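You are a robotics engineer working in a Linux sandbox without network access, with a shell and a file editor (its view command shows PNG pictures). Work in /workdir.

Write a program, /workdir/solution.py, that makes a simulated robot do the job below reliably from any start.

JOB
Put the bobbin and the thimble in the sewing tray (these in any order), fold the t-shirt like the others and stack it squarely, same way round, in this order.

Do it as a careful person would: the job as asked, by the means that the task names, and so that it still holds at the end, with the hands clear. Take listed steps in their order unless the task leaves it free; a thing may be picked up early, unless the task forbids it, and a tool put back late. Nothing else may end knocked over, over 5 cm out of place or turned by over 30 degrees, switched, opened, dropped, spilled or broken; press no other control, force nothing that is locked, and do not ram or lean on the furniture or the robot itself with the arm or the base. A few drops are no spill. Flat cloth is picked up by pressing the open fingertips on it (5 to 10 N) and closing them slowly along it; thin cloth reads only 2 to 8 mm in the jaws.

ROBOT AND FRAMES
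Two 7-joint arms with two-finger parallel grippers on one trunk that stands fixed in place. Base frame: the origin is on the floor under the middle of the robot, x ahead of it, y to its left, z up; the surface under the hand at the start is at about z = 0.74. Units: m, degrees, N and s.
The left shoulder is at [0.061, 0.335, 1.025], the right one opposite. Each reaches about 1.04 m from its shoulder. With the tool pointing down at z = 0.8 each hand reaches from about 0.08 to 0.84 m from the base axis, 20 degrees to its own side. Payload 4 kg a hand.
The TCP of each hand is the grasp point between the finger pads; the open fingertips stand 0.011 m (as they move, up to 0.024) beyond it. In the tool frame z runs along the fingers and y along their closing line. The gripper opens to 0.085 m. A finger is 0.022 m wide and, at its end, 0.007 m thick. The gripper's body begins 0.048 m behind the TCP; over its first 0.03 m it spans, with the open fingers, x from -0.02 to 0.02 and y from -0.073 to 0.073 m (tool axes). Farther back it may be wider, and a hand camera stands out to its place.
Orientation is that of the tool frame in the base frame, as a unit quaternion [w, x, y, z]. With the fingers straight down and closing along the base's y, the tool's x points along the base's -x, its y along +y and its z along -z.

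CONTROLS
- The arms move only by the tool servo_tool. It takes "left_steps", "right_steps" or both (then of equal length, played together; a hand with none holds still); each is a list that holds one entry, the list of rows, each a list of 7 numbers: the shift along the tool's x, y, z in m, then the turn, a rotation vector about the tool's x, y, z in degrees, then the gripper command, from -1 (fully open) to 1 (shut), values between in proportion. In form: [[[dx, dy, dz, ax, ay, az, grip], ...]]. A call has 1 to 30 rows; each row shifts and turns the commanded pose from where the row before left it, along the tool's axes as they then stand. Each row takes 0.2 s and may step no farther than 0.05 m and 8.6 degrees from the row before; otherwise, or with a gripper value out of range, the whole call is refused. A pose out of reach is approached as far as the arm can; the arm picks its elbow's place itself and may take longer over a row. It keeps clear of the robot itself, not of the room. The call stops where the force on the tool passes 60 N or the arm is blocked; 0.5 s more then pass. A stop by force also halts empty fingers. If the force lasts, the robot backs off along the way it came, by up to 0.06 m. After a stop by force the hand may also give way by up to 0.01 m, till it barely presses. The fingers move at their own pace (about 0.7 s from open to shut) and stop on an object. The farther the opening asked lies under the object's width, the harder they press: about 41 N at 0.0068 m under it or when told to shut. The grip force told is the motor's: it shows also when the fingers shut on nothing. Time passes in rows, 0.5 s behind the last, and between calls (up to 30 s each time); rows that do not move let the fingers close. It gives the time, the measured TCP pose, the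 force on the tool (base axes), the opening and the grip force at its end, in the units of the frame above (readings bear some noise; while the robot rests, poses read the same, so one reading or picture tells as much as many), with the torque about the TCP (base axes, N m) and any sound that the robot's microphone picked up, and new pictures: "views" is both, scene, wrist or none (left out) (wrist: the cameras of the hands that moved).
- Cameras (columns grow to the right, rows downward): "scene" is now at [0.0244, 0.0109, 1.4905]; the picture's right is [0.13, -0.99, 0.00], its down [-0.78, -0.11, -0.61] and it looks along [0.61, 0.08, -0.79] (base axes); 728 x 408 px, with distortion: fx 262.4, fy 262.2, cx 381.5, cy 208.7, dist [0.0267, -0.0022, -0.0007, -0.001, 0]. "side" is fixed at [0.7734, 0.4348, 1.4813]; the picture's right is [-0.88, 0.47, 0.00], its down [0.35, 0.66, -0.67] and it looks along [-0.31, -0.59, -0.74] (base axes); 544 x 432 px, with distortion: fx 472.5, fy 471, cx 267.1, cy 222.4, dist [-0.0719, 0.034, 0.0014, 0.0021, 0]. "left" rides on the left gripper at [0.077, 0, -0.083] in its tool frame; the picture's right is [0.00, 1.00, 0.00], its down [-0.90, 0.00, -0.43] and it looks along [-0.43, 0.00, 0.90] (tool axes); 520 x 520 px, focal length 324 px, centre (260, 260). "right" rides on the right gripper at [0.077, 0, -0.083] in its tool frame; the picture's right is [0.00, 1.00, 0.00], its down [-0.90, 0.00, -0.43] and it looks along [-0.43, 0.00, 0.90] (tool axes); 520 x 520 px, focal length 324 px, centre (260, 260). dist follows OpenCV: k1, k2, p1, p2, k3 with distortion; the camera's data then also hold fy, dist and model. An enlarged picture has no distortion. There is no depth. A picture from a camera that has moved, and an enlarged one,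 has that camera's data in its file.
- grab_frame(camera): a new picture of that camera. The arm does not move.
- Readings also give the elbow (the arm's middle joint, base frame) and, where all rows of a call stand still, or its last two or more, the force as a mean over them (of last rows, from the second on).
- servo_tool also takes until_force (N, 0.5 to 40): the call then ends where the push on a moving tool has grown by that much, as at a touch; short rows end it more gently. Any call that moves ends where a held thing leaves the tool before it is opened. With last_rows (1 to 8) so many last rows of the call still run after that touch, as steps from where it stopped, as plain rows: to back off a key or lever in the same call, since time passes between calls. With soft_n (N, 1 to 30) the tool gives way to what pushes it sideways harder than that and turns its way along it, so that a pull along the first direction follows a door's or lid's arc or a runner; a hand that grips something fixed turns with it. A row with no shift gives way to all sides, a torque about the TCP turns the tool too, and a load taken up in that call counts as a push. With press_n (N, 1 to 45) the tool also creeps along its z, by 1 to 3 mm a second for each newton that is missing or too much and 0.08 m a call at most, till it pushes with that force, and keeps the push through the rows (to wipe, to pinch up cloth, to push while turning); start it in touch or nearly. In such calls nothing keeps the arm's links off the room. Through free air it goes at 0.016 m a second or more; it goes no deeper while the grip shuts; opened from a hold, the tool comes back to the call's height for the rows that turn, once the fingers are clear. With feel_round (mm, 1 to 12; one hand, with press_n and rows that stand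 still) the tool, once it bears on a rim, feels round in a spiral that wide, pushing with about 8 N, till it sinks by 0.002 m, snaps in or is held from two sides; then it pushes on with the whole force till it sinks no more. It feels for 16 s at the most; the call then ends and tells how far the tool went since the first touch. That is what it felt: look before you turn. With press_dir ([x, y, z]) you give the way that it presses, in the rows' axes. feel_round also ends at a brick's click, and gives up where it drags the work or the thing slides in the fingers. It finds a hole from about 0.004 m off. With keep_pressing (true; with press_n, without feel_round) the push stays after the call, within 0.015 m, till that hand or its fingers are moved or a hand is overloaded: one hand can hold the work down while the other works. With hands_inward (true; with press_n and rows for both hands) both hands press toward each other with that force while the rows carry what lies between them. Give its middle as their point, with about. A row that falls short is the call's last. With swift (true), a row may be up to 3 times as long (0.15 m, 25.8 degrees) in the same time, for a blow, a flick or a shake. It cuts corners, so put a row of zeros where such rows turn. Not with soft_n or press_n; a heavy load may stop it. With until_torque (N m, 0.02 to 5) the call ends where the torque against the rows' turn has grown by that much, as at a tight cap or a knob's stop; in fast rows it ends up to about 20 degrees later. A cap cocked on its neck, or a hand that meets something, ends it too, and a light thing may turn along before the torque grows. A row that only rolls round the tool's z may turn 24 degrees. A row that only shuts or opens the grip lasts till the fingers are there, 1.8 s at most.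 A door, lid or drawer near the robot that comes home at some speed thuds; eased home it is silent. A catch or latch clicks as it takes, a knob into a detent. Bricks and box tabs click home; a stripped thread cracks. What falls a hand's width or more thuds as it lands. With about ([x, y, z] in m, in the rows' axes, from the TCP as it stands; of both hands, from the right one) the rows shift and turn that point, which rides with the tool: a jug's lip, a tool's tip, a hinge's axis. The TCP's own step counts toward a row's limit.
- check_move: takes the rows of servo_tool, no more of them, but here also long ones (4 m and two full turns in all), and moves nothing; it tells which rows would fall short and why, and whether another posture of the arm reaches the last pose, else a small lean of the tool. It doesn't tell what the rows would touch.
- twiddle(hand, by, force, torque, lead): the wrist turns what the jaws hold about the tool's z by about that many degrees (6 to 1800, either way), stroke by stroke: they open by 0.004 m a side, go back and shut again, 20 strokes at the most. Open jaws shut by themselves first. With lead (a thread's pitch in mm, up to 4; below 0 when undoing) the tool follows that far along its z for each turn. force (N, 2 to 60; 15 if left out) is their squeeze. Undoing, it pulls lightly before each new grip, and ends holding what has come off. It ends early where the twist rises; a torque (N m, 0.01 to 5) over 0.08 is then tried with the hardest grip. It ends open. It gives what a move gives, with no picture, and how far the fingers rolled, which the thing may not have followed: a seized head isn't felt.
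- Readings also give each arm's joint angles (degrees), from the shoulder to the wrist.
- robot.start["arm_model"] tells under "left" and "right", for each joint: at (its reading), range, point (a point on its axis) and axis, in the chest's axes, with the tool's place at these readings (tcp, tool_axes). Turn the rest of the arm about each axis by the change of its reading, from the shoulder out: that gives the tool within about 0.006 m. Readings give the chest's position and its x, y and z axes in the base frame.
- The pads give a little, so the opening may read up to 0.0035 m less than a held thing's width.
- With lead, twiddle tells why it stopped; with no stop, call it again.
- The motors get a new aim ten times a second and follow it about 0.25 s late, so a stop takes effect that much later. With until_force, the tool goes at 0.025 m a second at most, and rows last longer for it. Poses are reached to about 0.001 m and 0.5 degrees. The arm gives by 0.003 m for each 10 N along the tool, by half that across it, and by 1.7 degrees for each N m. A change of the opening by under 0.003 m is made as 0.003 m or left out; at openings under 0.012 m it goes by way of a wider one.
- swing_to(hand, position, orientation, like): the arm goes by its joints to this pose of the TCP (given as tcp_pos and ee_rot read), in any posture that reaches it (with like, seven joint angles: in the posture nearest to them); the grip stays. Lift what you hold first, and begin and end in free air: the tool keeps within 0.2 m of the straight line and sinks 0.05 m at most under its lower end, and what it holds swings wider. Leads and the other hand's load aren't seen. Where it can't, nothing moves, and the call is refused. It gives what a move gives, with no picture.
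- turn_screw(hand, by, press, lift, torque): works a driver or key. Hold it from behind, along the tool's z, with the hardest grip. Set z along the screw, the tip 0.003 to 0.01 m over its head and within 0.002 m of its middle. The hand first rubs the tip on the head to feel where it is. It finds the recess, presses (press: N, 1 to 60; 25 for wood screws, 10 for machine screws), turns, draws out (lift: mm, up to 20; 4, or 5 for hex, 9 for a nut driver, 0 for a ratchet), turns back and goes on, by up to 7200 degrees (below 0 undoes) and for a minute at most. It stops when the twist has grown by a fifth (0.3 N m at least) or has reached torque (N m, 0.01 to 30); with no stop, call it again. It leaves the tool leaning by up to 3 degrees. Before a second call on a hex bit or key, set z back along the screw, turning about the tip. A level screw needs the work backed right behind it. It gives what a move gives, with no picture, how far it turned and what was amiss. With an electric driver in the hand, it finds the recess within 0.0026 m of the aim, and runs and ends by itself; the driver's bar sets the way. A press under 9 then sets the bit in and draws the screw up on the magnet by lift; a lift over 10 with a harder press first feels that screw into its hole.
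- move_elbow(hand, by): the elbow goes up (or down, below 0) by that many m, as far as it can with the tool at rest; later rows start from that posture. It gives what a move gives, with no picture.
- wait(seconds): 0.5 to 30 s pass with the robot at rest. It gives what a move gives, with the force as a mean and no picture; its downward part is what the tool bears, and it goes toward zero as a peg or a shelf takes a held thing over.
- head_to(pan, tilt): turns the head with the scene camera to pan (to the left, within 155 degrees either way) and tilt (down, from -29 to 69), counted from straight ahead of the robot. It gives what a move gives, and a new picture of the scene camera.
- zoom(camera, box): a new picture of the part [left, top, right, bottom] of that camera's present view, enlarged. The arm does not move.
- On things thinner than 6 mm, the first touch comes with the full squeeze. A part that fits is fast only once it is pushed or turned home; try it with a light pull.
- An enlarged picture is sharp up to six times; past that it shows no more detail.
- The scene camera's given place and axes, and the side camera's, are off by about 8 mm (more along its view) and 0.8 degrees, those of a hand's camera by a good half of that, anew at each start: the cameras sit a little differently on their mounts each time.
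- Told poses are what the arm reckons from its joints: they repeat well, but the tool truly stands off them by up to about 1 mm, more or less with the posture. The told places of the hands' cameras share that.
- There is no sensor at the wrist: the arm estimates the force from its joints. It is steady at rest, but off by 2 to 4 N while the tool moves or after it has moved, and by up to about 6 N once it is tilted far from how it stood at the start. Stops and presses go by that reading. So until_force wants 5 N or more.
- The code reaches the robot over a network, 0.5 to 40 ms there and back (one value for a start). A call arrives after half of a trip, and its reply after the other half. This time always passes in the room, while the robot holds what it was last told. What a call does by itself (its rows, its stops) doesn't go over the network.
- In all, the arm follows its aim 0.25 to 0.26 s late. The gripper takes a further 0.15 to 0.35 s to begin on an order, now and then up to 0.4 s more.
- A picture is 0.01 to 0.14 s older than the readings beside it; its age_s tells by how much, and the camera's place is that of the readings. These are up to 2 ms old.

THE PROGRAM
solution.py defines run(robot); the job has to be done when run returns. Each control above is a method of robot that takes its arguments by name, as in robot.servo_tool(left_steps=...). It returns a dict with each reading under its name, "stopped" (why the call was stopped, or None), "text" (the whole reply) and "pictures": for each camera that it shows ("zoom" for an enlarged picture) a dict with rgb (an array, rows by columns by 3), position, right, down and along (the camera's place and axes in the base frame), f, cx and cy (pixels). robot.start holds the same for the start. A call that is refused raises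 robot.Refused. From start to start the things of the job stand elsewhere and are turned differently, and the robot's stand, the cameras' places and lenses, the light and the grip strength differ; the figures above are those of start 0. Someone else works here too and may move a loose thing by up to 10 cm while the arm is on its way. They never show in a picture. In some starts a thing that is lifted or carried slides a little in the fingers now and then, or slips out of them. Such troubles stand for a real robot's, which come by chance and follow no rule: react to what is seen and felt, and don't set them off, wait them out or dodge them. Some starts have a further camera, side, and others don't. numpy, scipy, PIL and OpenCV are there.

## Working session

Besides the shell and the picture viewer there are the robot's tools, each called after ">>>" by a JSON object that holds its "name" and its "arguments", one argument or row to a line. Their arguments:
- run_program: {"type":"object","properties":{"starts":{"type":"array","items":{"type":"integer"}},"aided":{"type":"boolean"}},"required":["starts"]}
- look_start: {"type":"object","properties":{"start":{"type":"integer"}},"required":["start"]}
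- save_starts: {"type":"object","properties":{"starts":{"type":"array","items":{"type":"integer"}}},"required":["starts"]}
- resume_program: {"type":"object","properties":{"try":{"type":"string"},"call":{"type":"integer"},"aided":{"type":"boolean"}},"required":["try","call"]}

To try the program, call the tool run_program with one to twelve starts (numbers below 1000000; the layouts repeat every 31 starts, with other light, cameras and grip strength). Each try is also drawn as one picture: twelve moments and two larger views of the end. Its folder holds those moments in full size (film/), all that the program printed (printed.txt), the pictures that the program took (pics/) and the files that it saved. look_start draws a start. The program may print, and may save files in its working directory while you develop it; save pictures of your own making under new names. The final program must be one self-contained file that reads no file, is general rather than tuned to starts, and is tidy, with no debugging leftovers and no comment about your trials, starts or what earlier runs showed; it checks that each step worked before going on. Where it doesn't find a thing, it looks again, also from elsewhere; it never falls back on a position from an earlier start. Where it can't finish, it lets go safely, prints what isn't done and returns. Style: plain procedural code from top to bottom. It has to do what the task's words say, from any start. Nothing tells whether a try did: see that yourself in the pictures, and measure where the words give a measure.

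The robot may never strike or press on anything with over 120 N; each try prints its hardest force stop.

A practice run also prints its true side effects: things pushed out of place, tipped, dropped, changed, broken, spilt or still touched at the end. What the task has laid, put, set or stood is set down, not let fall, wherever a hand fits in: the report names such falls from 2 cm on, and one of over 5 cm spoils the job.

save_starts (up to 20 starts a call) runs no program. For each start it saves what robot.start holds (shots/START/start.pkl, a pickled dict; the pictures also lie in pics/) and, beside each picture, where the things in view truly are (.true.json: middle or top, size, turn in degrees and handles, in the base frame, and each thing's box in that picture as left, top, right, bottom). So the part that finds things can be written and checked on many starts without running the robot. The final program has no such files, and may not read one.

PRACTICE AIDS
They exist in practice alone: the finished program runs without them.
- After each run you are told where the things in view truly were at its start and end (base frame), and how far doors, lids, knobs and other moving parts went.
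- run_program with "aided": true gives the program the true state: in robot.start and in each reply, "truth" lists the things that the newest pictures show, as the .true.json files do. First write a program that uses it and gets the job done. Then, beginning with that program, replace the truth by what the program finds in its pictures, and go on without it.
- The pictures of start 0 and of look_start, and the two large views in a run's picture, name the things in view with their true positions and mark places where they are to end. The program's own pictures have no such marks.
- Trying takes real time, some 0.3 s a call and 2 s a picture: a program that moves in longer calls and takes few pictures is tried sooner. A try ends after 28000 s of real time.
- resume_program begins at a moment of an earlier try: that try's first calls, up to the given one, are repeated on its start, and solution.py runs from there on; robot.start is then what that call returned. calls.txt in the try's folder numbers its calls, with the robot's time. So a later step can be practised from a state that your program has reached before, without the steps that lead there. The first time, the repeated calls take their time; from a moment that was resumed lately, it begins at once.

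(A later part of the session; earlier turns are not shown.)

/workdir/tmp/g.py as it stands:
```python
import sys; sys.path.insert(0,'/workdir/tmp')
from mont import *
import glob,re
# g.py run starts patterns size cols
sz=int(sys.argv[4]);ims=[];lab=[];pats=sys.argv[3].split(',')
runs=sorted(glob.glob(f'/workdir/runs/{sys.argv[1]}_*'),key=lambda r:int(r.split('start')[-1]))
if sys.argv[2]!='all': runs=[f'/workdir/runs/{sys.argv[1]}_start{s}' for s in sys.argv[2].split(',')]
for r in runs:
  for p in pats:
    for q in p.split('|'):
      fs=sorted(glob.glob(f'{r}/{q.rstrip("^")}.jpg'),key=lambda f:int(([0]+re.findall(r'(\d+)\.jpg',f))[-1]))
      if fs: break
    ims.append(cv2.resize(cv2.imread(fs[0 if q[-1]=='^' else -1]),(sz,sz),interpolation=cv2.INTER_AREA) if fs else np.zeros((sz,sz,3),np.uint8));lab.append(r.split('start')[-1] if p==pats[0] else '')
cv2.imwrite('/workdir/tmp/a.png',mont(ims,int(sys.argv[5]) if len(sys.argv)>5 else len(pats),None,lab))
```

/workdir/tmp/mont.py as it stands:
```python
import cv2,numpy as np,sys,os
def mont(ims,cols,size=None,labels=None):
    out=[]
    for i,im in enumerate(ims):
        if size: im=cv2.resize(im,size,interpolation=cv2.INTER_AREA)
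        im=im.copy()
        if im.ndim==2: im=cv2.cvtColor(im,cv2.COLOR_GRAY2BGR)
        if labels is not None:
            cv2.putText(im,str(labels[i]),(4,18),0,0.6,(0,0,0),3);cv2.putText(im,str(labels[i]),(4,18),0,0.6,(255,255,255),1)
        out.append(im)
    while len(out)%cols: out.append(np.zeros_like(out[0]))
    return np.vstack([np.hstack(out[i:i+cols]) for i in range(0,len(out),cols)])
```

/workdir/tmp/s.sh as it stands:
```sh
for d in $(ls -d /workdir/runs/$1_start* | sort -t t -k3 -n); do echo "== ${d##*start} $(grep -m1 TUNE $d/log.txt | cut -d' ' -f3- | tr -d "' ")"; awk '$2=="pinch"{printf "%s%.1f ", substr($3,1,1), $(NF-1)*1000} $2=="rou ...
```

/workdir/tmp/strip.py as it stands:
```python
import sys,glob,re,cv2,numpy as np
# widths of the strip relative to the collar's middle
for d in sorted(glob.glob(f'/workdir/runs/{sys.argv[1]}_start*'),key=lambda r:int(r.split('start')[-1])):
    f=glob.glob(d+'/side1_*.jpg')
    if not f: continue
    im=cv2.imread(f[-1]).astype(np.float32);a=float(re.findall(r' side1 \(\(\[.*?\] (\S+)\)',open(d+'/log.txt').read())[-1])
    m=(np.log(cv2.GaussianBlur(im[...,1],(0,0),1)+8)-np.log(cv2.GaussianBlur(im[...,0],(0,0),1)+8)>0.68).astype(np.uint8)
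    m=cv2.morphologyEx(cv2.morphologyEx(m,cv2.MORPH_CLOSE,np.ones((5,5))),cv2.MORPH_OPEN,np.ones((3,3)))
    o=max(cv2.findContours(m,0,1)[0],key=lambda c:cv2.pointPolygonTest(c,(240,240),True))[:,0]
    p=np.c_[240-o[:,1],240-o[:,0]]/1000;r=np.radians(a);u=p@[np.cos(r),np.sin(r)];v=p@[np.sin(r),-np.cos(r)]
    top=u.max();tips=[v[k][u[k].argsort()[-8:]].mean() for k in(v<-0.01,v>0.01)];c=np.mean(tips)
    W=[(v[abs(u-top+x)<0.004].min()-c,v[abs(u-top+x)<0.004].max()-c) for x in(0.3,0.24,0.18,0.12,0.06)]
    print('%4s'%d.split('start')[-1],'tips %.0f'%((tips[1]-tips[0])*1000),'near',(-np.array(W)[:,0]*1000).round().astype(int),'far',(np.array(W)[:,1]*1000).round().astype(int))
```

```bash
cd /workdir; sh tmp/s.sh 044; python3 tmp/strip.py 044; grep -h " check " runs/044_*/log.txt; python3 tmp/g.py 044 622,623,630,631,632,638 'side-1_*,side1_*,bundle_*,end,endH' 280 5; cp tmp/a.png tmp/a1.png;  python3 tmp/g.py 044 639,640,641,642,643,650 'side-1_*,side1_*,bundle_*,end,endH' 280 5
```

```text
== 622 {}
[lay 3] l2.4 r2.4 [side 24] l2.9 r2.4 [hem 9] l3.1 r2.9 [first 1037] [slide 0] [stack 8] sc5.3 
-088 -086 -088 -085 -084 -083 -081] [ 114 122 122 126 181 204 138|-076 -076 -078 -076 -076 -075 -075] [ 089 089 089 083 077 075 073|
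== 623 {}
[lay 2] l2.0 r2.3 [side 21] l2.3 r2.3 [first 35] [slide 1] <334 STOP stopped in row 3 (left hand): the held thing left the tool; the commanded pose is now the m> [hem 14] l2.9 r3.6 [first 1072] [slide 0] [stack 3] sc5.2 
-077 -08 -081 -079 -08 -08 -078] [ 113 118 124 129 182 205 139|-062 -065 -068 -068 -069 -069 -068] [ 086 089 093 096 089 089 086|
== 630 {}
[lay 12] l2.0 r2.4 [side 5] l2.0 r2.7 [first 1137] [slide 1] [hem 56] l2.4 r2.7 [stack 5] sc6.4 <456 GIVEUP the shirt does not lie squarely on the pile> 
-093 -094 -097 -095 -095 -097 -092] [ 114 12 124 126 181 205 134|-077 -079 -08 -08 -079 -081 -076] [ 1 103 107 107 1 099 097|
== 631 {}
[lay 4] l2.2 r2.5 [side 1052] [side 1] l2.5 r2.5 [first 25] [slide 0] <308 STOP stopped in row 3 (right hand): the held thing left the tool; the commanded pose is now the > [hem 8] l3.2 r3.6 [first 1156] [slide 0] [stack 3] sc7.6 
-078 -079 -079 -078 -077 -078 -077] [ 113 12 125 128 181 204 133|-057 -06 -063 -065 -064 -064 -063] [ 085 092 101 097 089 089 086|
== 632 {}
[lay 5] l2.5 r2.5 [side 12] l2.5 r2.5 [first 24] [slide 3] <347 STOP stopped in row 3 (right hand): the held thing left the tool; the commanded pose is now the > [hem 11] l3.5 r2.7 [first 1364] [slide 0] [stack 4] sc8.0 <492 STOP stopped in row 2 (right hand): the held thing left the tool; the commanded pose is now the > 
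-087 -086 -085 -084 -083 -083 -077] [ 113 12 124 128 181 205 131|-074 -075 -076 -075 -074 -074 -069] [ 087 092 099 092 089 09 081|
== 638 {}
[lay 14] l2.0 r2.4 [side 17] l2.8 r2.4 [first 54] [slide 0] <335 STOP stopped in row 3 (left hand): the held thing left the tool; the commanded pose is now the m> [hem 14] l4.0 r2.8 [stack 6] sc5.6 
-081 -084 -086 -087 -087 -088 -087] [ 113 12 125 128 182 204 135|-061 -066 -072 -075 -078 -081 -081] [ 085 082 088 083 076 074 072|
== 639 {}
[lay 3] l2.4 r2.4 [side 13] l2.4 r3.6 [hem 7] l4.3 r4.0 [first 18] [slide 0] [stack 4] sc7.9 
-087 -088 -089 -089 -088 -088 -086] [ 118 121 122 126 181 204 137|-074 -077 -079 -079 -077 -077 -073] [ 08 079 084 083 081 082 079|
== 640 {}
[lay 3] l2.0 r2.4 [side 24] l2.4 r3.2 [first 37] [slide 1] [hem 12] l2.7 r2.7 [first 80] [slide 0] [stack 7] sc6.5 
-081 -082 -082 -082 -081 -081 -08 ] [ 105 115 125 128 181 205 14 |-068 -07 -072 -072 -071 -071 -068] [ 102 102 104 099 091 089 087|
== 641 {}
[lay 6] l2.1 r2.3 [side 12] l2.3 r2.3 [hem 7] l3.7 r2.1 [first 1098] [slide 0] [stack 5] sc6.9 
-083 -085 -085 -084 -082 -082 -075] [ 105 116 125 127 182 205 14 |-064 -065 -071 -069 -07 -07 -064] [ 092 1 102 097 088 087 08 |
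== 642 {}
[lay 14] l2.4 r2.4 [side 15] l2.0 r2.4 [first 21] [slide 4] <352 STOP stopped in row 3 (right hand): the held thing left the tool; the commanded pose is now the > [hem 13] l3.6 r3.6 [first 1342] [slide 0] [stack 4] sc6.4 
-086 -089 -09 -09 -09 -092 -087] [ 111 12 123 125 181 205 142|-067 -071 -074 -077 -078 -08 -073] [ 089 095 1 102 097 098 098|
== 643 {}
[lay 32] l2.0 r2.5 [side 16] l2.8 r3.1 [first 14] [hem 14] l2.5 r3.9 [stack 3] sc5.3 
-087 -091 -092 -096 -096 -094 -092] [ 108 119 124 128 181 204 141|-06 -066 -069 -075 -077 -077 -073] [ 087 091 094 081 078 072 066|
== 650 {}
[lay 32] l2.3 r2.0 [side 16] l2.0 r2.0 [first 24] [slide 1] [hem 18] l3.2 r3.6 [stack 5] sc5.2 
-082 -082 -081 -079 -079 -078 -078] [ 115 12 124 126 182 203 135|-076 -075 -074 -07 -069 -065 -063] [ 089 089 09 088 083 087 082|
 622 tips 85 near [74 75 74 73 73] far [86 89 79 71 72]
 623 tips 86 near [67 71 72 74 73] far [76 78 86 78 78]
 630 tips 87 near [84 85 86 86 84] far [89 93 95 87 87]
 631 tips 84 near [63 68 70 70 69] far [76 87 88 79 79]
 632 tips 83 near [77 79 78 78 76] far [78 88 84 80 77]
 638 tips 84 near [55 63 69 72 75] far [86 87 84 75 75]
 639 tips 82 near [77 79 81 80 79] far [70 72 74 71 73]
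 640 tips 88 near [73 74 76 76 75] far [93 92 88 80 79]
 641 tips 82 near [68 71 73 75 73] far [83 92 89 78 75]
 642 tips 84 near [68 74 79 82 77] far [81 89 94 88 89]
 643 tips 86 near [69 75 80 84 80] far [74 80 68 63 56]
 650 tips 82 near [86 84 81 78 73] far [74 75 73 69 69]
436 check ([0.006 0.005] -2 [0.178 0.168] [0.164 0.157])
531 check ([-0.002  0.002] -1 [0.177 0.164] [0.162 0.158])
456 check ([0.004 0.011] 1 [0.174 0.196] [0.164 0.16 ])
508 check ([ 0.003 -0.008] -3 [0.171 0.179] [0.165 0.16 ])
524 check ([0.005 0.006] -2 [0.182 0.174] [0.164 0.157])
501 check ([0.005 0.001] -6 [0.177 0.162] [0.165 0.159])
449 check ([ 0.003 -0.001] -11 [0.173 0.169] [0.164 0.158])
540 check ([0.004 0.017] -1 [0.19 0.19] [0.164 0.159])
437 check ([ 0.001 -0.01 ] 11 [0.169 0.182] [0.162 0.157])
538 check ([ 0.001 -0.002] -2 [0.178 0.182] [0.164 0.159])
417 check ([0.    0.008] -7 [0.177 0.17 ] [0.164 0.159])
492 check ([0.001 0.005] 1 [0.178 0.174] [0.165 0.158])
```

View /workdir/tmp/a1.png

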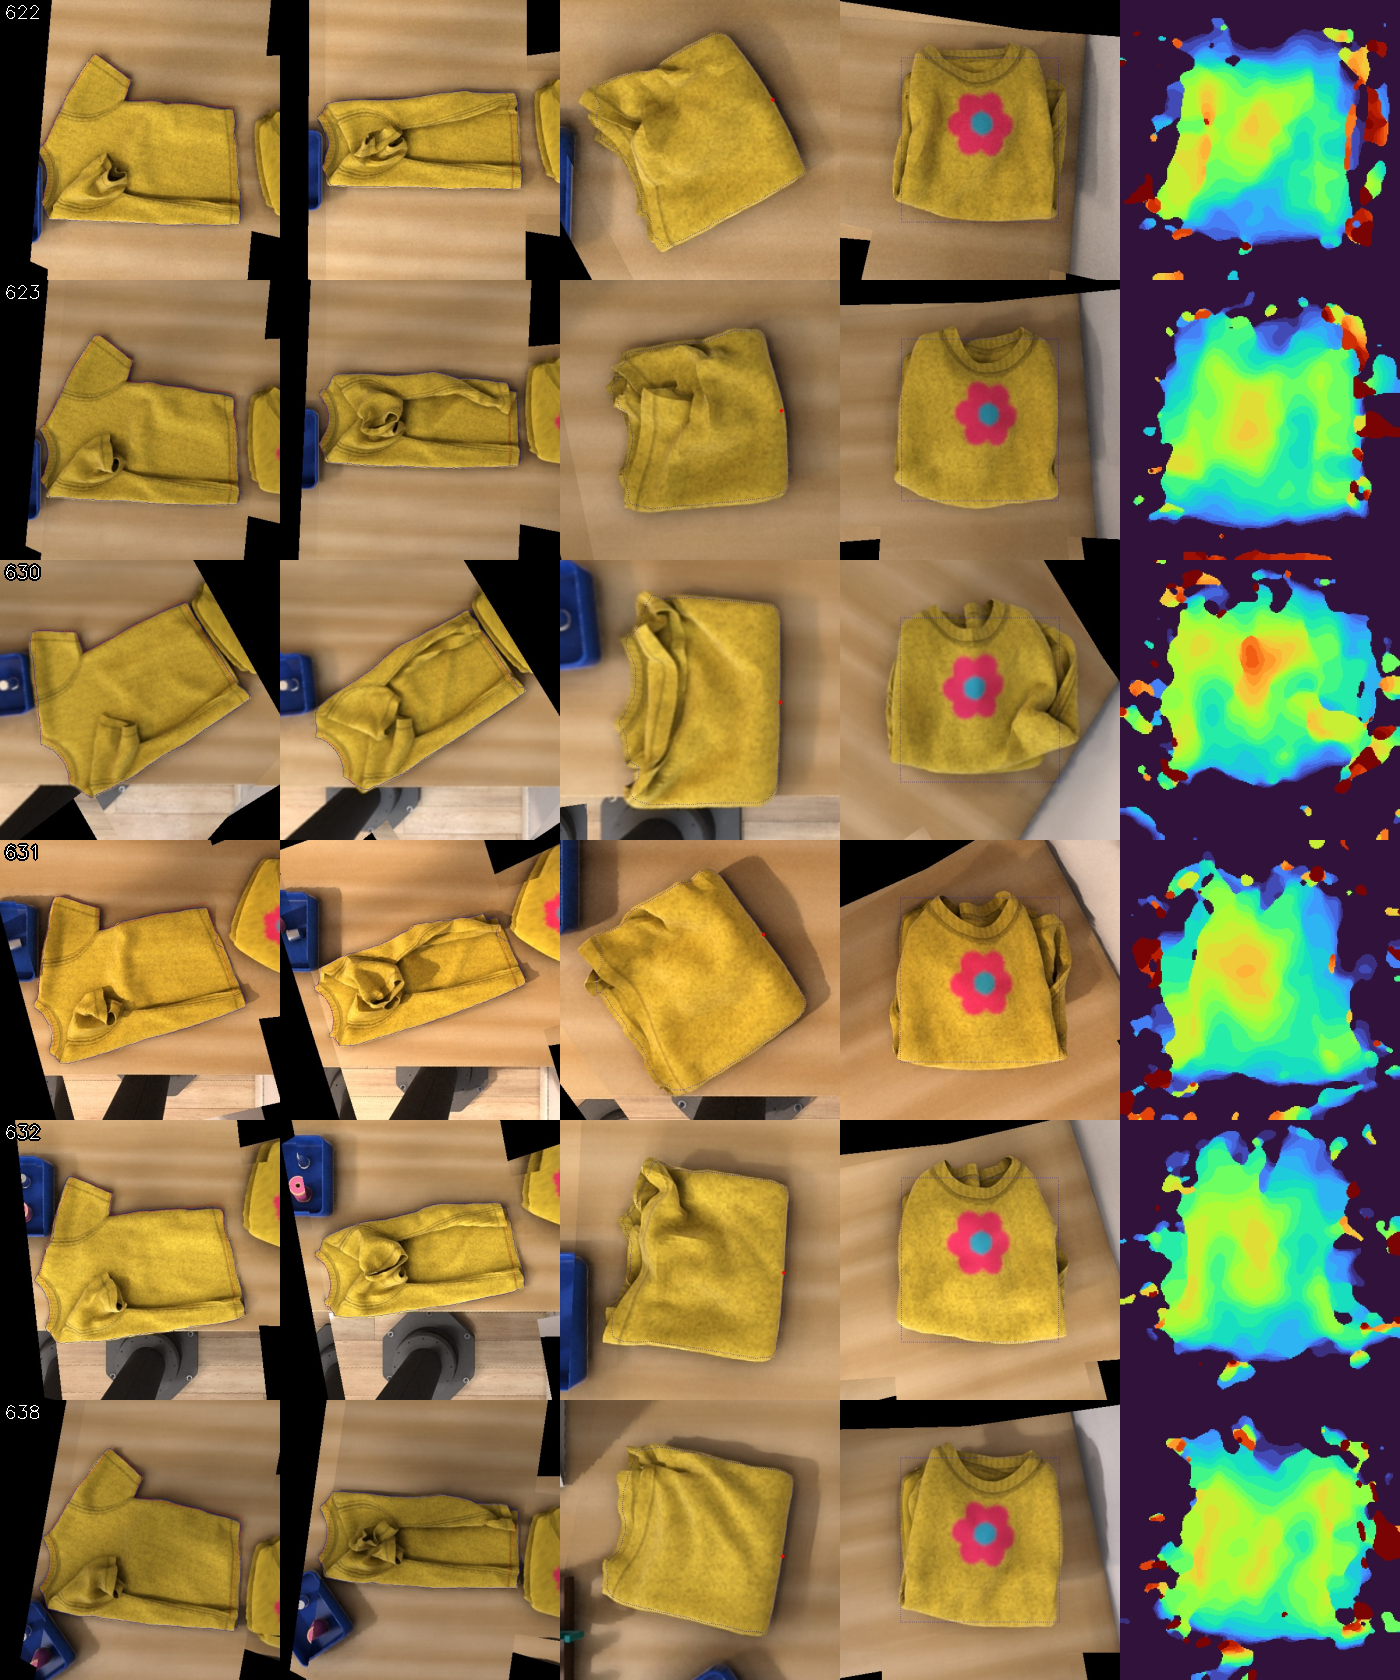

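View /workdir/tmp/a.png

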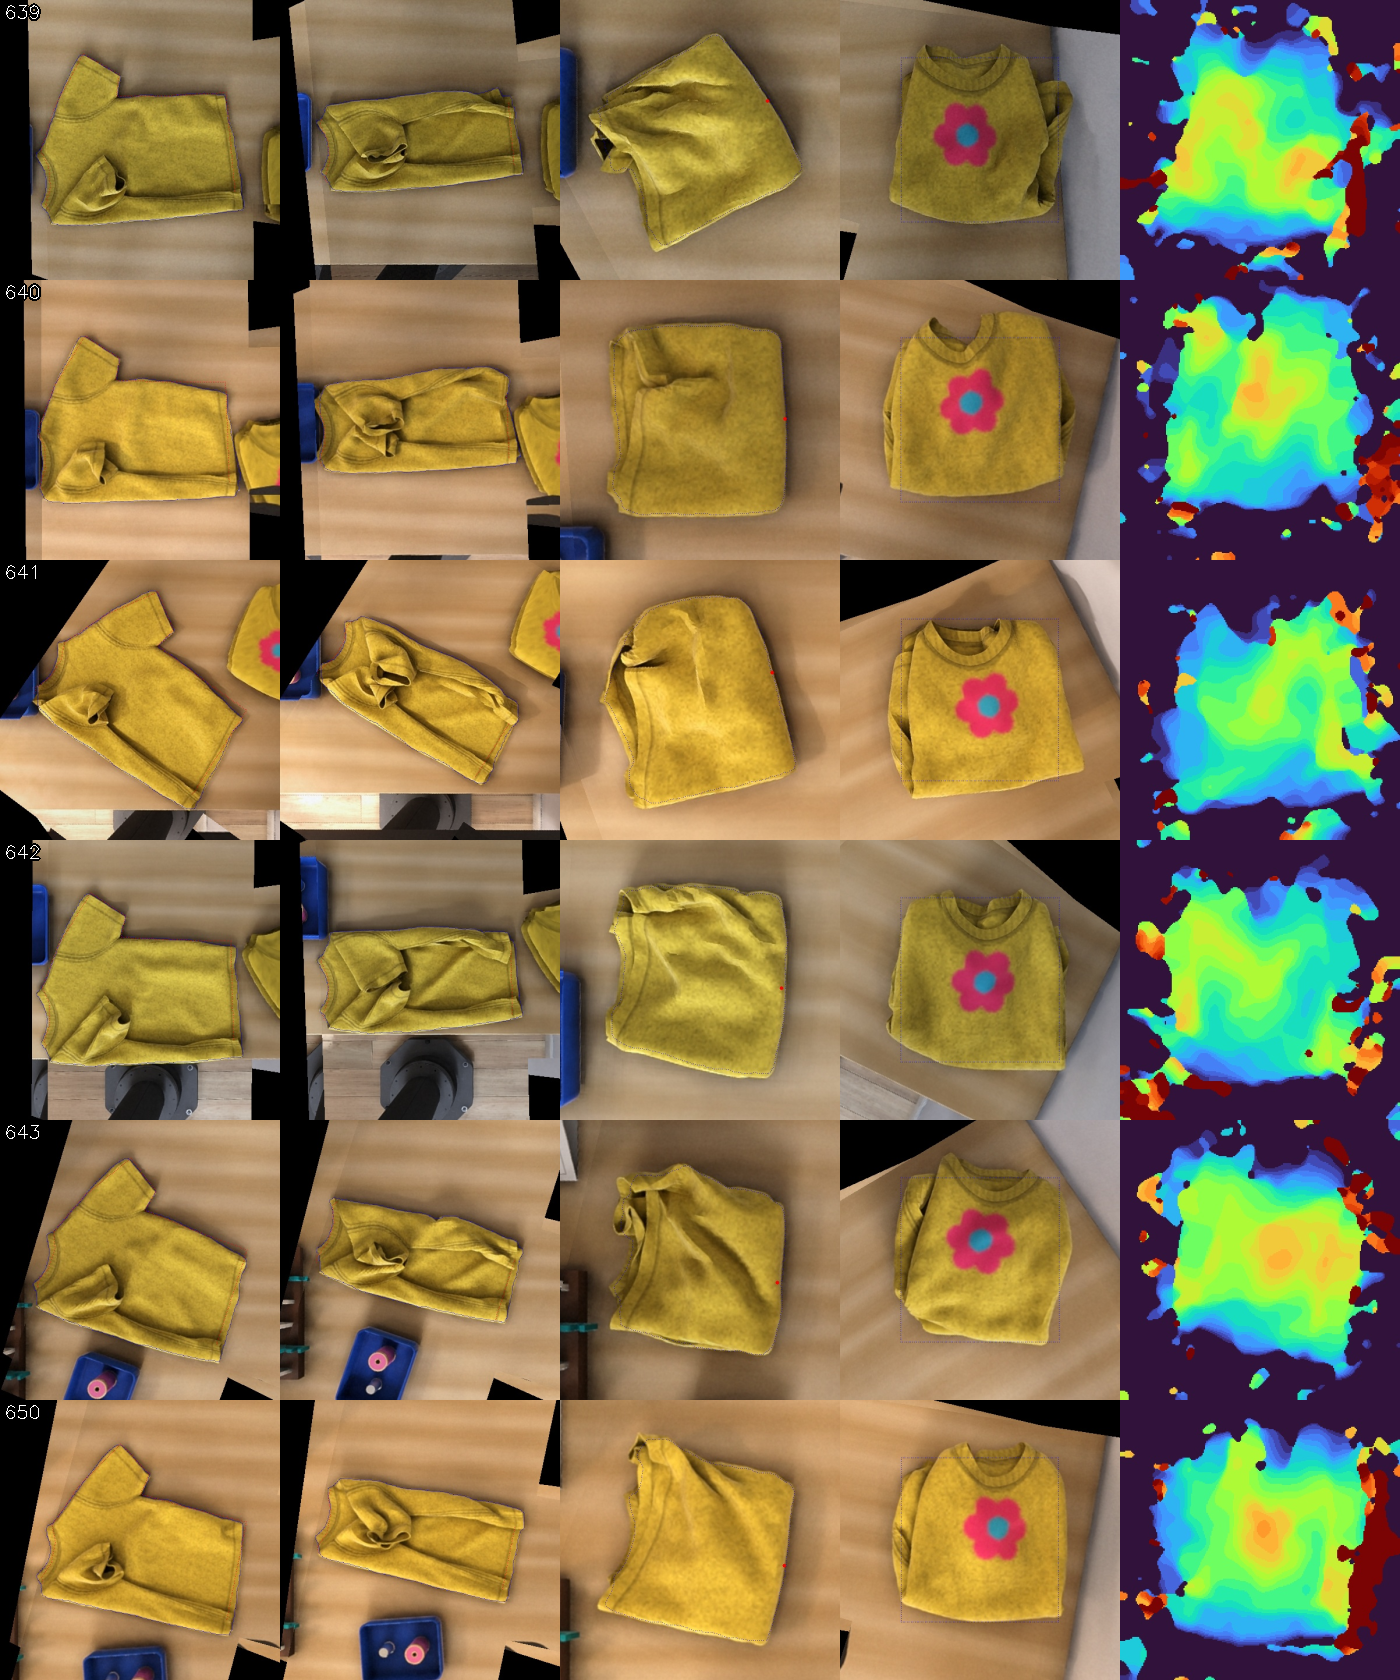

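```bash
cd /workdir; ls runs/044_start622 | tr '\n' ' '; python3 tmp/strip.py 043; python3 tmp/g.py 043 all 'side1_*,bundle_*,end' 230 6
```

```text
bundleH_4.jpg bundleH_5.jpg bundle_4.jpg bundle_5.jpg calls.txt end.jpg endH.jpg film film.png heapH_1.jpg heap_1.jpg joints.txt log.txt map.jpg pics printed.txt side-1H_2.jpg side-1_2.jpg side1H_3.jpg side1_3.jpg solution.py state.pkl    0 tips 84 near [60 64 70 70 66] far [84 86 75 68 67]
   1 tips 91 near [68 70 69 70 68] far [74 75 78 75 74]
   4 tips 81 near [63 66 67 65 65] far [68 73 76 72 73]
   5 tips 84 near [74 75 72 69 63] far [68 78 80 76 68]
   6 tips 84 near [73 75 74 72 69] far [62 63 76 73 75]
   7 tips 83 near [52 62 62 65 64] far [73 86 90 77 75]
   8 tips 84 near [54 61 63 66 64] far [75 82 80 76 75]
   9 tips 84 near [48 54 56 59 56] far [64 79 88 83 78]
  13 tips 84 near [60 63 66 67 66] far [74 83 82 80 80]
  15 tips 85 near [79 78 77 75 73] far [67 79 74 70 74]
  16 tips 84 near [63 66 67 67 64] far [78 84 75 73 74]
  17 tips 87 near [71 71 73 74 75] far [71 87 85 80 78]
```

View /workdir/tmp/a.png

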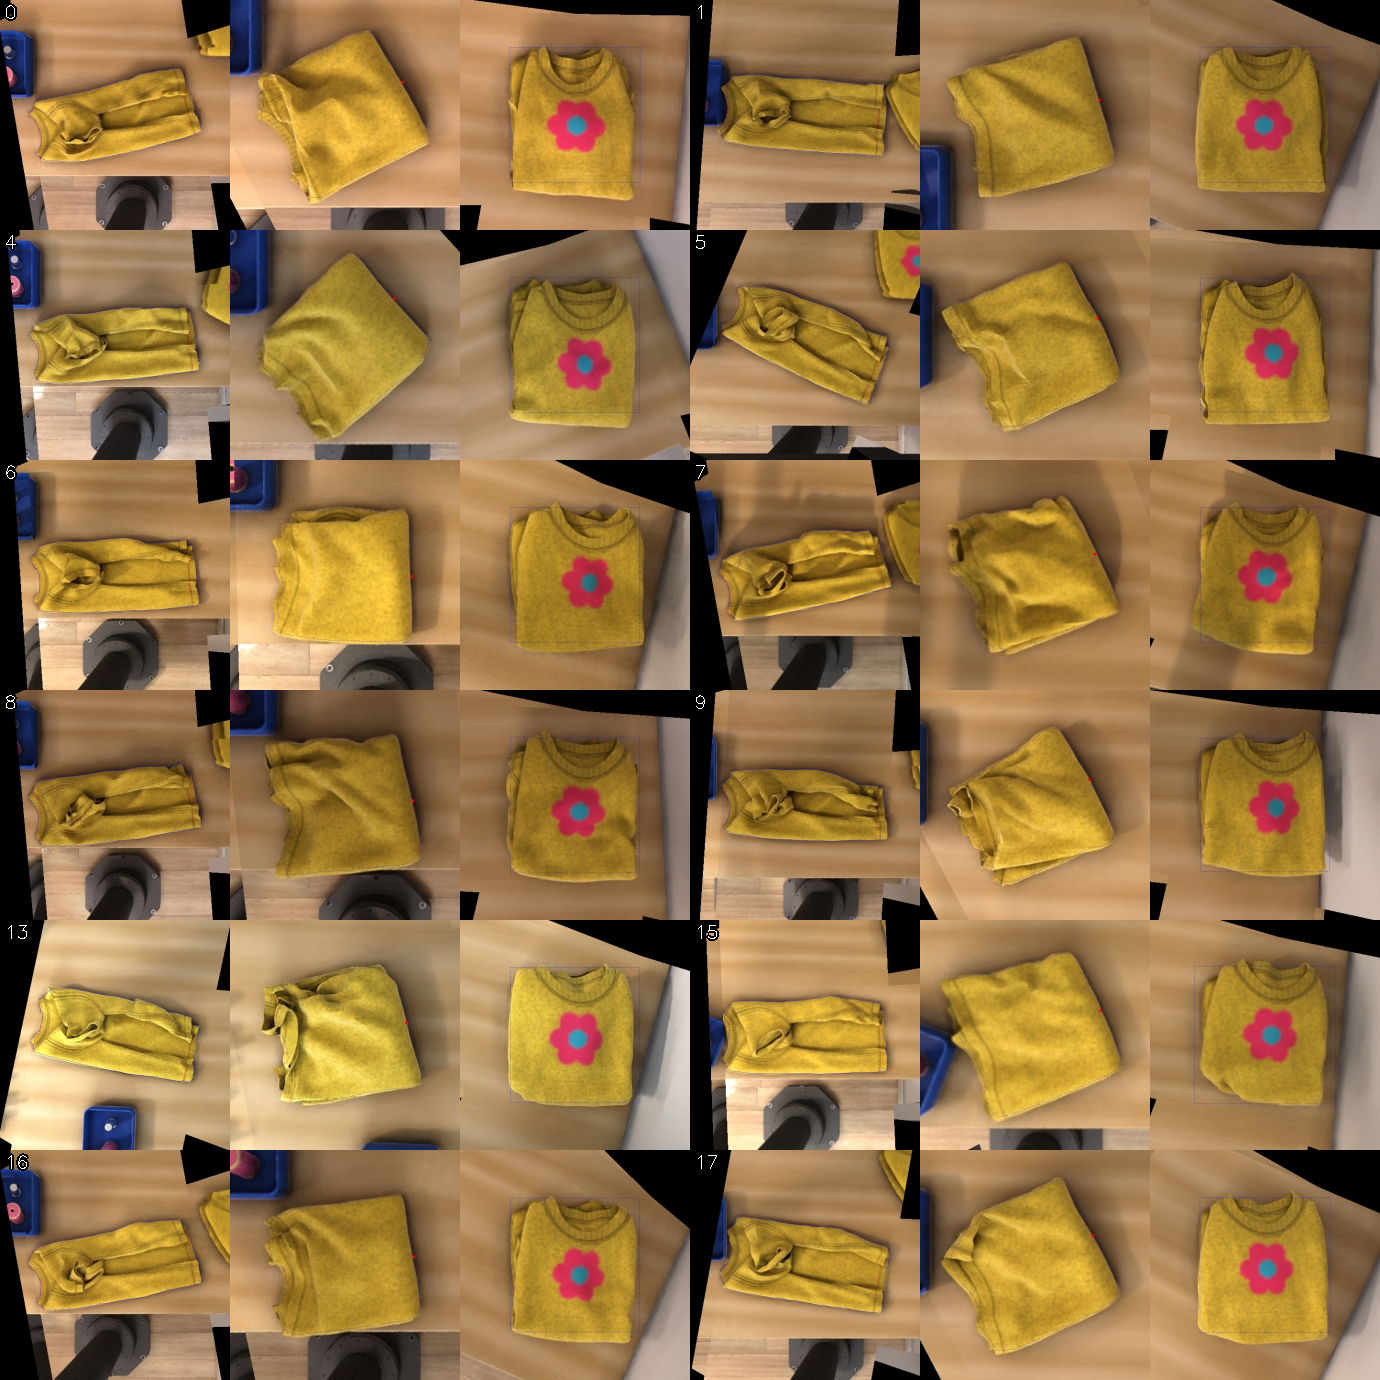

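```bash
cd /workdir; ls runs/044_start622/pics | tr '\n' ' '; echo; grep -n "side-1\|side1\|relief" runs/044_start622/log.txt | cut -c1-150; for s in 622 623 630 631 632 638 639 640 641 642 643 650; do echo $s $(grep -A1 -E " (side-1|side1|bundle) " runs/044_start$s/log.txt | grep relief | sed 's/.*relief//'); done; python3 tmp/g.py 044 622,630,642,643 'side-1_*,side-1H_*,side1_*,side1H_*' 380 4
```

```text
000_left.json 000_left.png 000_right.json 000_right.png 000_scene.json 000_scene.png 000_side.json 000_side.png 005_left.json 005_left.png 008_left.json 008_left.png 012_left.json 012_left.png 016_right.json 016_right.png 017_scene.json 017_scene.png 020_right.json 020_right.png 024_right.json 024_right.png 028_right.json 028_right.png 032_right.json 032_right.png 036_right.json 036_right.png 040_left.json 040_left.png 051_left.json 051_left.png 055_right.json 055_right.png 068_left.json 068_left.png 072_right.json 072_right.png 075_right.json 075_right.png 100_right.json 100_right.png 103_right.json 103_right.png 125_right.json 125_right.png 127_right.json 127_right.png 148_right.json 148_right.png 151_right.json 151_right.png 154_right.json 154_right.png 158_right.json 158_right.png 169_right.json 169_right.png 171_right.json 171_right.png 204_right.json 204_right.png 206_right.json 206_right.png 208_right.json 208_right.png 210_right.json 210_right.png 
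22:157    relief [14. 40. 62. 66.]
31:221 side-1 (([ 0.473 -0.238] 89.32) 0.003435 0.01284 [[-0.088 -0.086 -0.088 -0.085 -0.084 -0.083 -0.081] [ 0.114  0.122  0.122  0.126  0.181  0.204
32:221    relief [ 2.  6. 16. 36.]
39:266 side1 (([ 0.473 -0.238] 89.32) [[-0.076 -0.076 -0.078 -0.076 -0.076 -0.075 -0.075] [ 0.089  0.089  0.089  0.083  0.077  0.075  0.073]]) top Non
40:266    relief [ 2. 14. 22. 44.]
48:328    relief [16. 28. 44. 66.]
59:371    relief [16. 26. 34. 64.]
622 [ 2. 6. 16. 36.] [ 2. 14. 22. 44.] [16. 28. 44. 66.] [16. 26. 34. 64.]
623 [ 2. 8. 18. 36.] [ 2. 14. 28. 48.] [14. 30. 46. 58.] [16. 26. 36. 46.]
630 [ 4. 8. 16. 24.] [ 4. 14. 22. 34.] [ 8. 30. 38. 68.]
631 [ 2. 8. 18. 54.] [ 4. 16. 34. 42.] [14. 28. 44. 48.] [12. 24. 38. 46.]
632 [ 2. 6. 18. 46.] [ 2. 14. 28. 40.] [18. 30. 40. 53.44] [14. 26. 34. 52.]
638 [ 4. 10. 20. 36.] [ 4. 16. 28. 34.] [14. 28. 34. 36.]
639 [ 4. 8. 16. 32.] [ 4. 14. 26. 38.] [18. 30. 42. 52.] [16. 24. 36. 40.]
640 [ 2. 10. 20. 68.] [ 4. 16. 24. 36.] [ 6. 34. 44. 66.] [12. 24. 34. 46.]
641 [ 2. 8. 20. 54.] [ 2. 14. 30. 38.] [12. 30. 42. 66.] [10. 26. 32. 36.]
642 [ 4. 6. 16. 32.] [ 4. 14. 22. 32.] [10. 24. 36. 42.] [ 8. 22. 32. 38.]
643 [ 4. 8. 14. 28.] [ 4. 16. 24. 44.] [14. 30. 40. 50.]
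650 [ 2. 8. 16. 32.] [ 4. 14. 28. 38.] [10. 30. 36. 40.]
```

View /workdir/tmp/a.png

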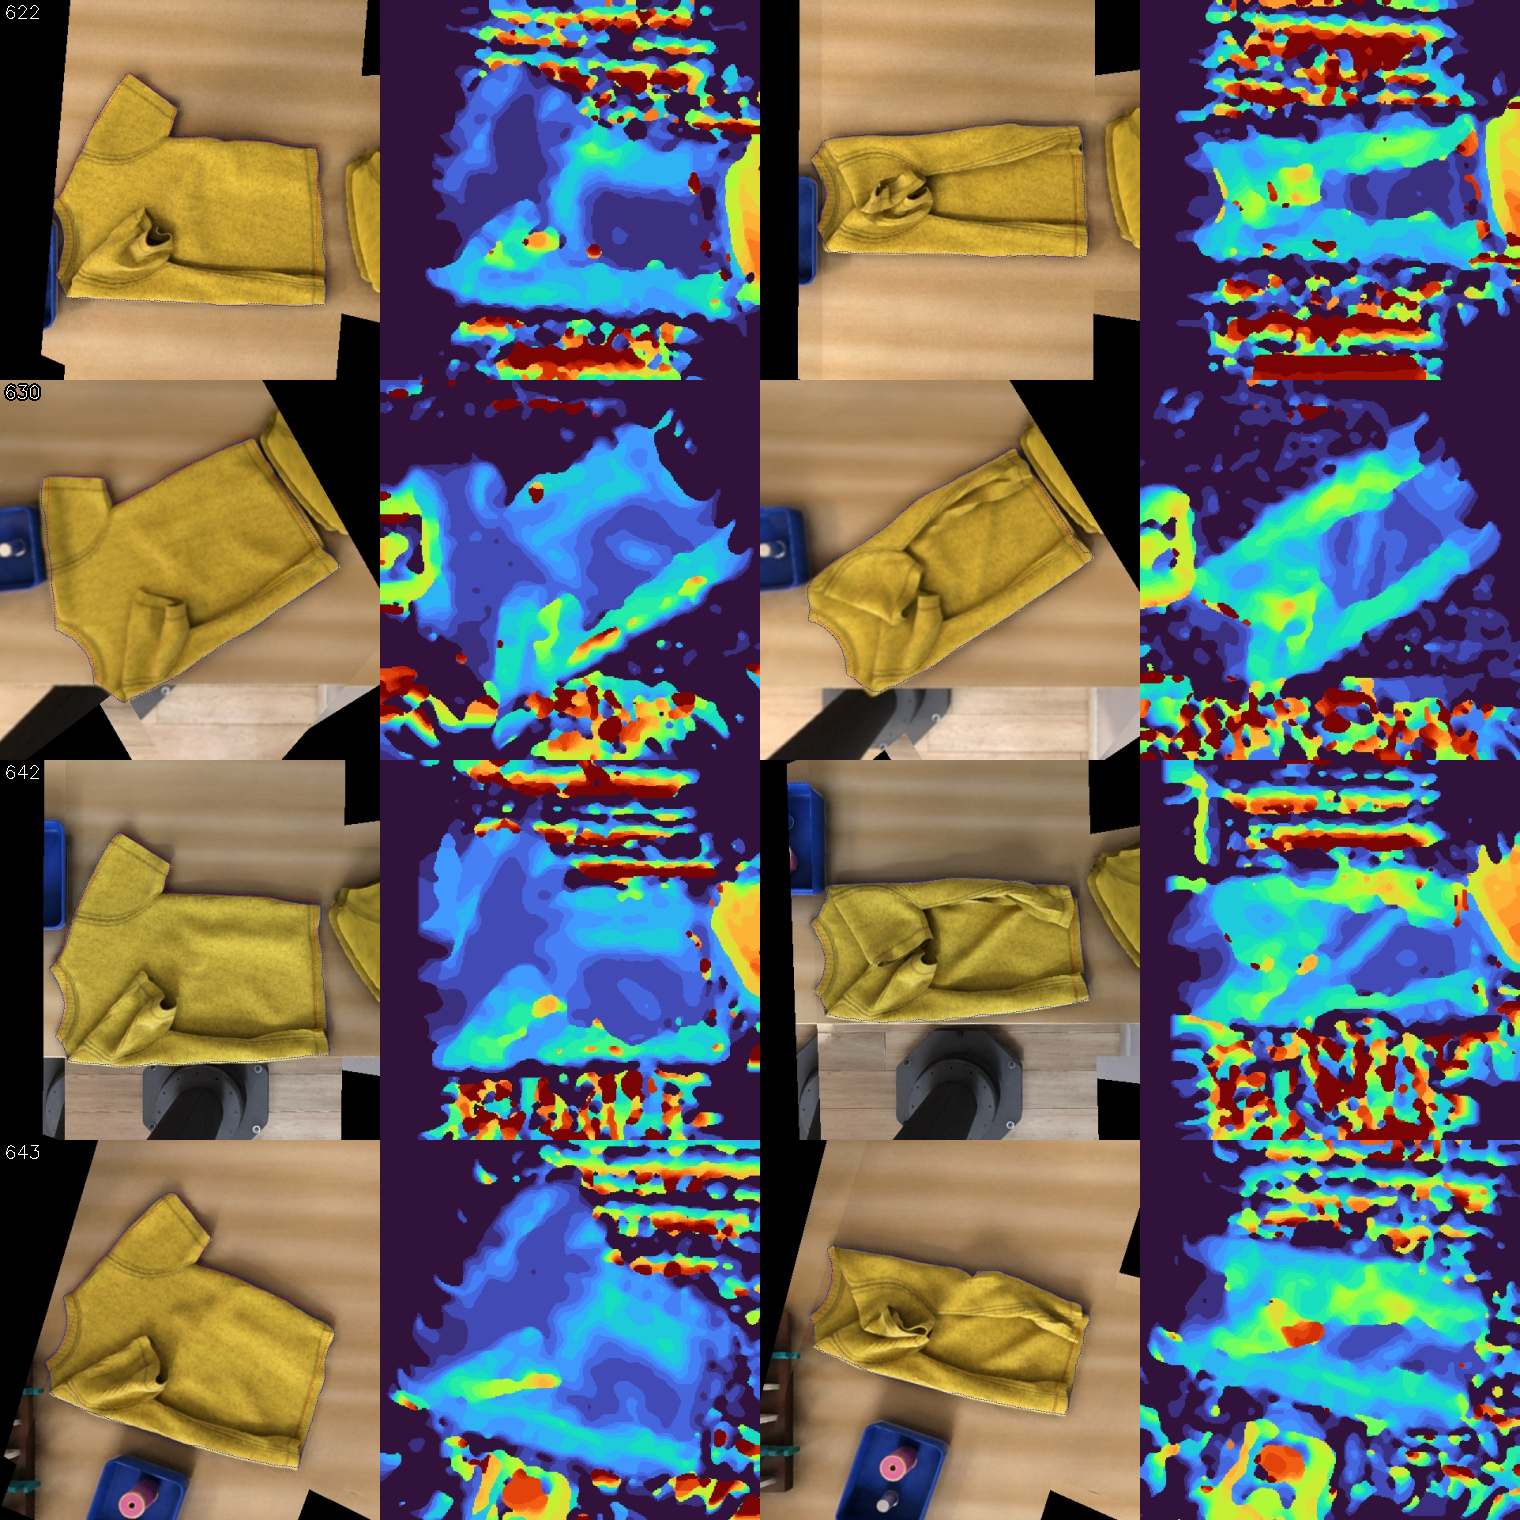

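```bash
cd /workdir; grep -n "pat(\|comb" src_0*/e_*.py src_old/*.py | cut -c1-260; for r in 030 031 032 033 034 035 036 037 038 039 040 041 042; do echo $r $(ls -d runs/${r}_* | wc -l) $(cat runs/${r}_*/log.txt 2>/dev/null | grep TUNE | cut -d' ' -f3- | tr -d "' " | sort -u | head -6); done
```

```text
src_029/e_shirt.py:191:def leaving_keys(last, comb=None):
src_029/e_shirt.py:192:    """Back along the fingers or else low along the level vector comb, to lay the pinched edge down; then up."""
src_029/e_shirt.py:193:    back = drawn_back(last, 0.025) if comb is None else raised(last, T("combup", 0.01)) + np.r_[comb, np.zeros(7)]
src_029/e_zfold.py:8:def pat(robot, pats, height):
src_029/e_zfold.py:54:            options[hand].append((T("pin_" + hand, 3) * (1 - hinge) + crowding(bite), keys + leaving_keys(keys[-1], T("comb", 0.03) * inward)))
src_029/e_zfold.py:90:        if T("sidepat", 0): pat(robot, [(placed((side * 0.062, up), *lie), lie[1], 0.05) for up in (0.04, 0.14, 0.25)[:T("sidepat", 0)]], 0.003)
src_029/e_zfold.py:232:        routes.append(plan({"right": [((45 - lean) / 10, keys + laying + leaving_keys(laying[-1], -T("comb3", 0.04) * forward))]}))
src_029/e_zfold.py:261:    pat(robot, [(centre + along * heading(angle), angle + 90, width) for along, width in T("pats", ((0.0, 0.08), (-0.035, 0.03), (-0.035, 0.085), (-0.062, 0.03), (-0.062, 0.085)))], PILE_HEIGHT + 0.002)
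src_034/e_shirt.py:191:def leaving_keys(last, comb=None):
src_034/e_shirt.py:192:    """Back along the fingers or else low along the level vector comb, to lay the pinched edge down; then up."""
src_034/e_shirt.py:193:    back = drawn_back(last, 0.025) if comb is None else raised(last, T("combup", 0.01)) + np.r_[comb, np.zeros(7)]
src_034/e_zfold.py:8:def pat(robot, pats, height):
src_034/e_zfold.py:54:            options[hand].append((T("pin_" + hand, 15 if hand == "right" else 5) * (1 - hinge) + crowding(bite), keys + leaving_keys(keys[-1], T("comb", 0.03) * inward if T("comb", 0.03) else None)))
src_034/e_zfold.py:90:        if T("sidepat", 0): pat(robot, [(placed((side * 0.062, up), *lie), lie[1], 0.05) for up in (0.04, 0.14, 0.25)[:T("sidepat", 0)]], 0.003)
src_034/e_zfold.py:253:        routes.append(plan({"right": [((45 - lean) / 10, keys + laying + leaving_keys(laying[-1], -T("comb3", 0.04) * forward))]}))
src_034/e_zfold.py:282:    pat(robot, [(centre + along * heading(angle), angle + 90, width) for along, width in T("pats", ((0.0, 0.08), (-0.035, 0.03), (-0.035, 0.085), (-0.062, 0.03), (-0.062, 0.085)))], PILE_HEIGHT + 0.002)
src_035/e_shirt.py:192:def leaving_keys(last, comb=None):
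src_035/e_shirt.py:193:    """Back along the fingers or else low along the level vector comb, to lay the pinched edge down; then up."""
src_035/e_shirt.py:194:    back = drawn_back(last, 0.025) if comb is None else raised(last, T("combup", 0.01)) + np.r_[comb, np.zeros(7)]
src_035/e_zfold.py:8:def pat(robot, pats, height):
src_035/e_zfold.py:90:        if T("sidepat", 0): pat(robot, [(placed((side * 0.062, up), *lie), lie[1], 0.05) for up in (0.04, 0.14, 0.25)[:T("sidepat", 0)]], 0.003)
src_035/e_zfold.py:253:        routes.append(plan({"right": [((45 - lean) / 10, keys + laying + leaving_keys(laying[-1], -T("comb3", 0.04) * forward))]}))
src_035/e_zfold.py:282:    pat(robot, [(centre + along * heading(angle), angle + 90, width) for along, width in T("pats", ((0.0, 0.08), (-0.035, 0.03), (-0.035, 0.085), (-0.062, 0.03), (-0.062, 0.085)))], PILE_HEIGHT + 0.002)
src_036/e_shirt.py:191:def leaving_keys(last, comb=None):
src_036/e_shirt.py:192:    """Back along the fingers or else low along the level vector comb, to lay the pinched edge down; then up."""
src_036/e_shirt.py:193:    back = drawn_back(last, 0.025) if comb is None else raised(last, T("combup", 0.01)) + np.r_[comb, np.zeros(7)]
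src_036/e_zfold.py:8:def pat(robot, pats, height):
src_036/e_zfold.py:244:        routes.append(plan({"right": [((45 - lean) / 10, keys + laying + leaving_keys(laying[-1], -T("comb3", 0.04) * forward))]}))
src_036/e_zfold.py:273:    pat(robot, [(centre + along * heading(angle), angle + 90, width) for along, width in T("pats", ((0.0, 0.08), (-0.035, 0.03), (-0.035, 0.085), (-0.062, 0.03), (-0.062, 0.085)))], PILE_HEIGHT + 0.002)
src_041/e_shirt.py:191:def leaving_keys(last, comb=None):
src_041/e_shirt.py:192:    """Back along the fingers or else low along the level vector comb, to lay the pinched edge down; then up."""
src_041/e_shirt.py:193:    back = drawn_back(last, 0.025) if comb is None else raised(last, T("combup", 0.01)) + np.r_[comb, np.zeros(7)]
src_041/e_zfold.py:8:def pat(robot, pats, height):
src_041/e_zfold.py:273:    pat(robot, [(centre + along * heading(angle), angle + 90, width) for along, width in T("pats", ((0.0, 0.08), (-0.035, 0.03), (-0.035, 0.085), (-0.062, 0.03), (-0.062, 0.085)))], PILE_HEIGHT + 0.002)
src_043/e_shirt.py:201:def leaving_keys(last, comb=None):
src_043/e_shirt.py:202:    """Back along the fingers or else low along the level vector comb, to lay the pinched edge down; then up."""
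src_043/e_shirt.py:203:    back = drawn_back(last, 0.025) if comb is None else raised(last, T("combup", 0.01)) + np.r_[comb, np.zeros(7)]
src_043/e_zfold.py:8:def pat(robot, pats, height):
src_043/e_zfold.py:314:    pat(robot, [(centre + along * heading(angle), angle + 90, width) for along, width in T("pats", ((0.0, 0.08), (-0.035, 0.03), (-0.035, 0.085), (-0.062, 0.03), (-0.062, 0.085)))], PILE_HEIGHT + 0.002)
030 1 029_start18{}
031 1 029_start0{}
032 1 029_start18{}
033 1 029_start0{}
034 12 {comb:0,hk:0.3,phi:-8} {comb:0,hk:0.3,phi:0} {comb:0,hk:0.55,phi:-8} {comb:0,hk:0.55,phi:0} {comb:0,hk:0.8,phi:-8} {comb:0,hk:0.8,phi:0}
035 12 {wide:0,first:-1,hk:0.8} {wide:0,first:-1,hk:1.0} {wide:0,first:1,hk:0.8} {wide:0,first:1,hk:1.0} {wide:0.012,first:-1,hk:0.8} {wide:0.012,first:1,hk:0.8}
036 12 {hs:(0.05,0.055,0.035,0.018),sum_h:0.145,hh:(0.022,0.028,0.022,0.01)} {hs:(0.05,0.055,0.035,0.018),sum_h:0.145,hh:(0.03,0.04,0.03,0.016)} {hs:(0.05,0.055,0.035,0.018),sum_h:0.16,hh:(0.022,0.028,0.022,0.01)} {hs:(0.05,0.055,0.035,0.018),sum_h:0.16,hh:(0.03,0.04,0.03,0.016)} {hs:(0.06,0.07,0.04,0.022),sum_h:0.145,hh:(0.022,0.028,0.022,0.01)} {hs:(0.06,0.07,0.04,0.022),sum_h:0.145,hh:(0.03,0.04,0.03,0.016)}
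037 1 /workdir/runs/036_start240.9{}
038 1 /workdir/runs/036_start1793.7{}
039 1 /workdir/runs/036_start365127{}
040 1 /workdir/runs/036_start551{}
041 12 {film:1,under:0.03,w1:0.021,w2:0.022} {film:1,under:0.03,w1:0.021,w2:0.026} {film:1,under:0.03,w1:0.021,w2:0.03} {film:1,under:0.03,w1:0.028,w2:0.022} {film:1,under:0.03,w1:0.028,w2:0.026} {film:1,under:0.03,w1:0.028,w2:0.03}
042 12 {noparts:1,stop:2,shots:(left,),redeep:-0.004,lb:(0.02,0.011,0.0015),tilt:7} {noparts:1,stop:2,shots:(left,),redeep:-0.004,lb:(0.024,0.011,0.0),tilt:7} {noparts:1,stop:2,shots:(left,),redeep:-0.004,lb:(0.025,0.011,0.0)} {noparts:1,stop:2,shots:(left,),redeep:-0.004,lb:(0.028,0.012,0.0)}
```

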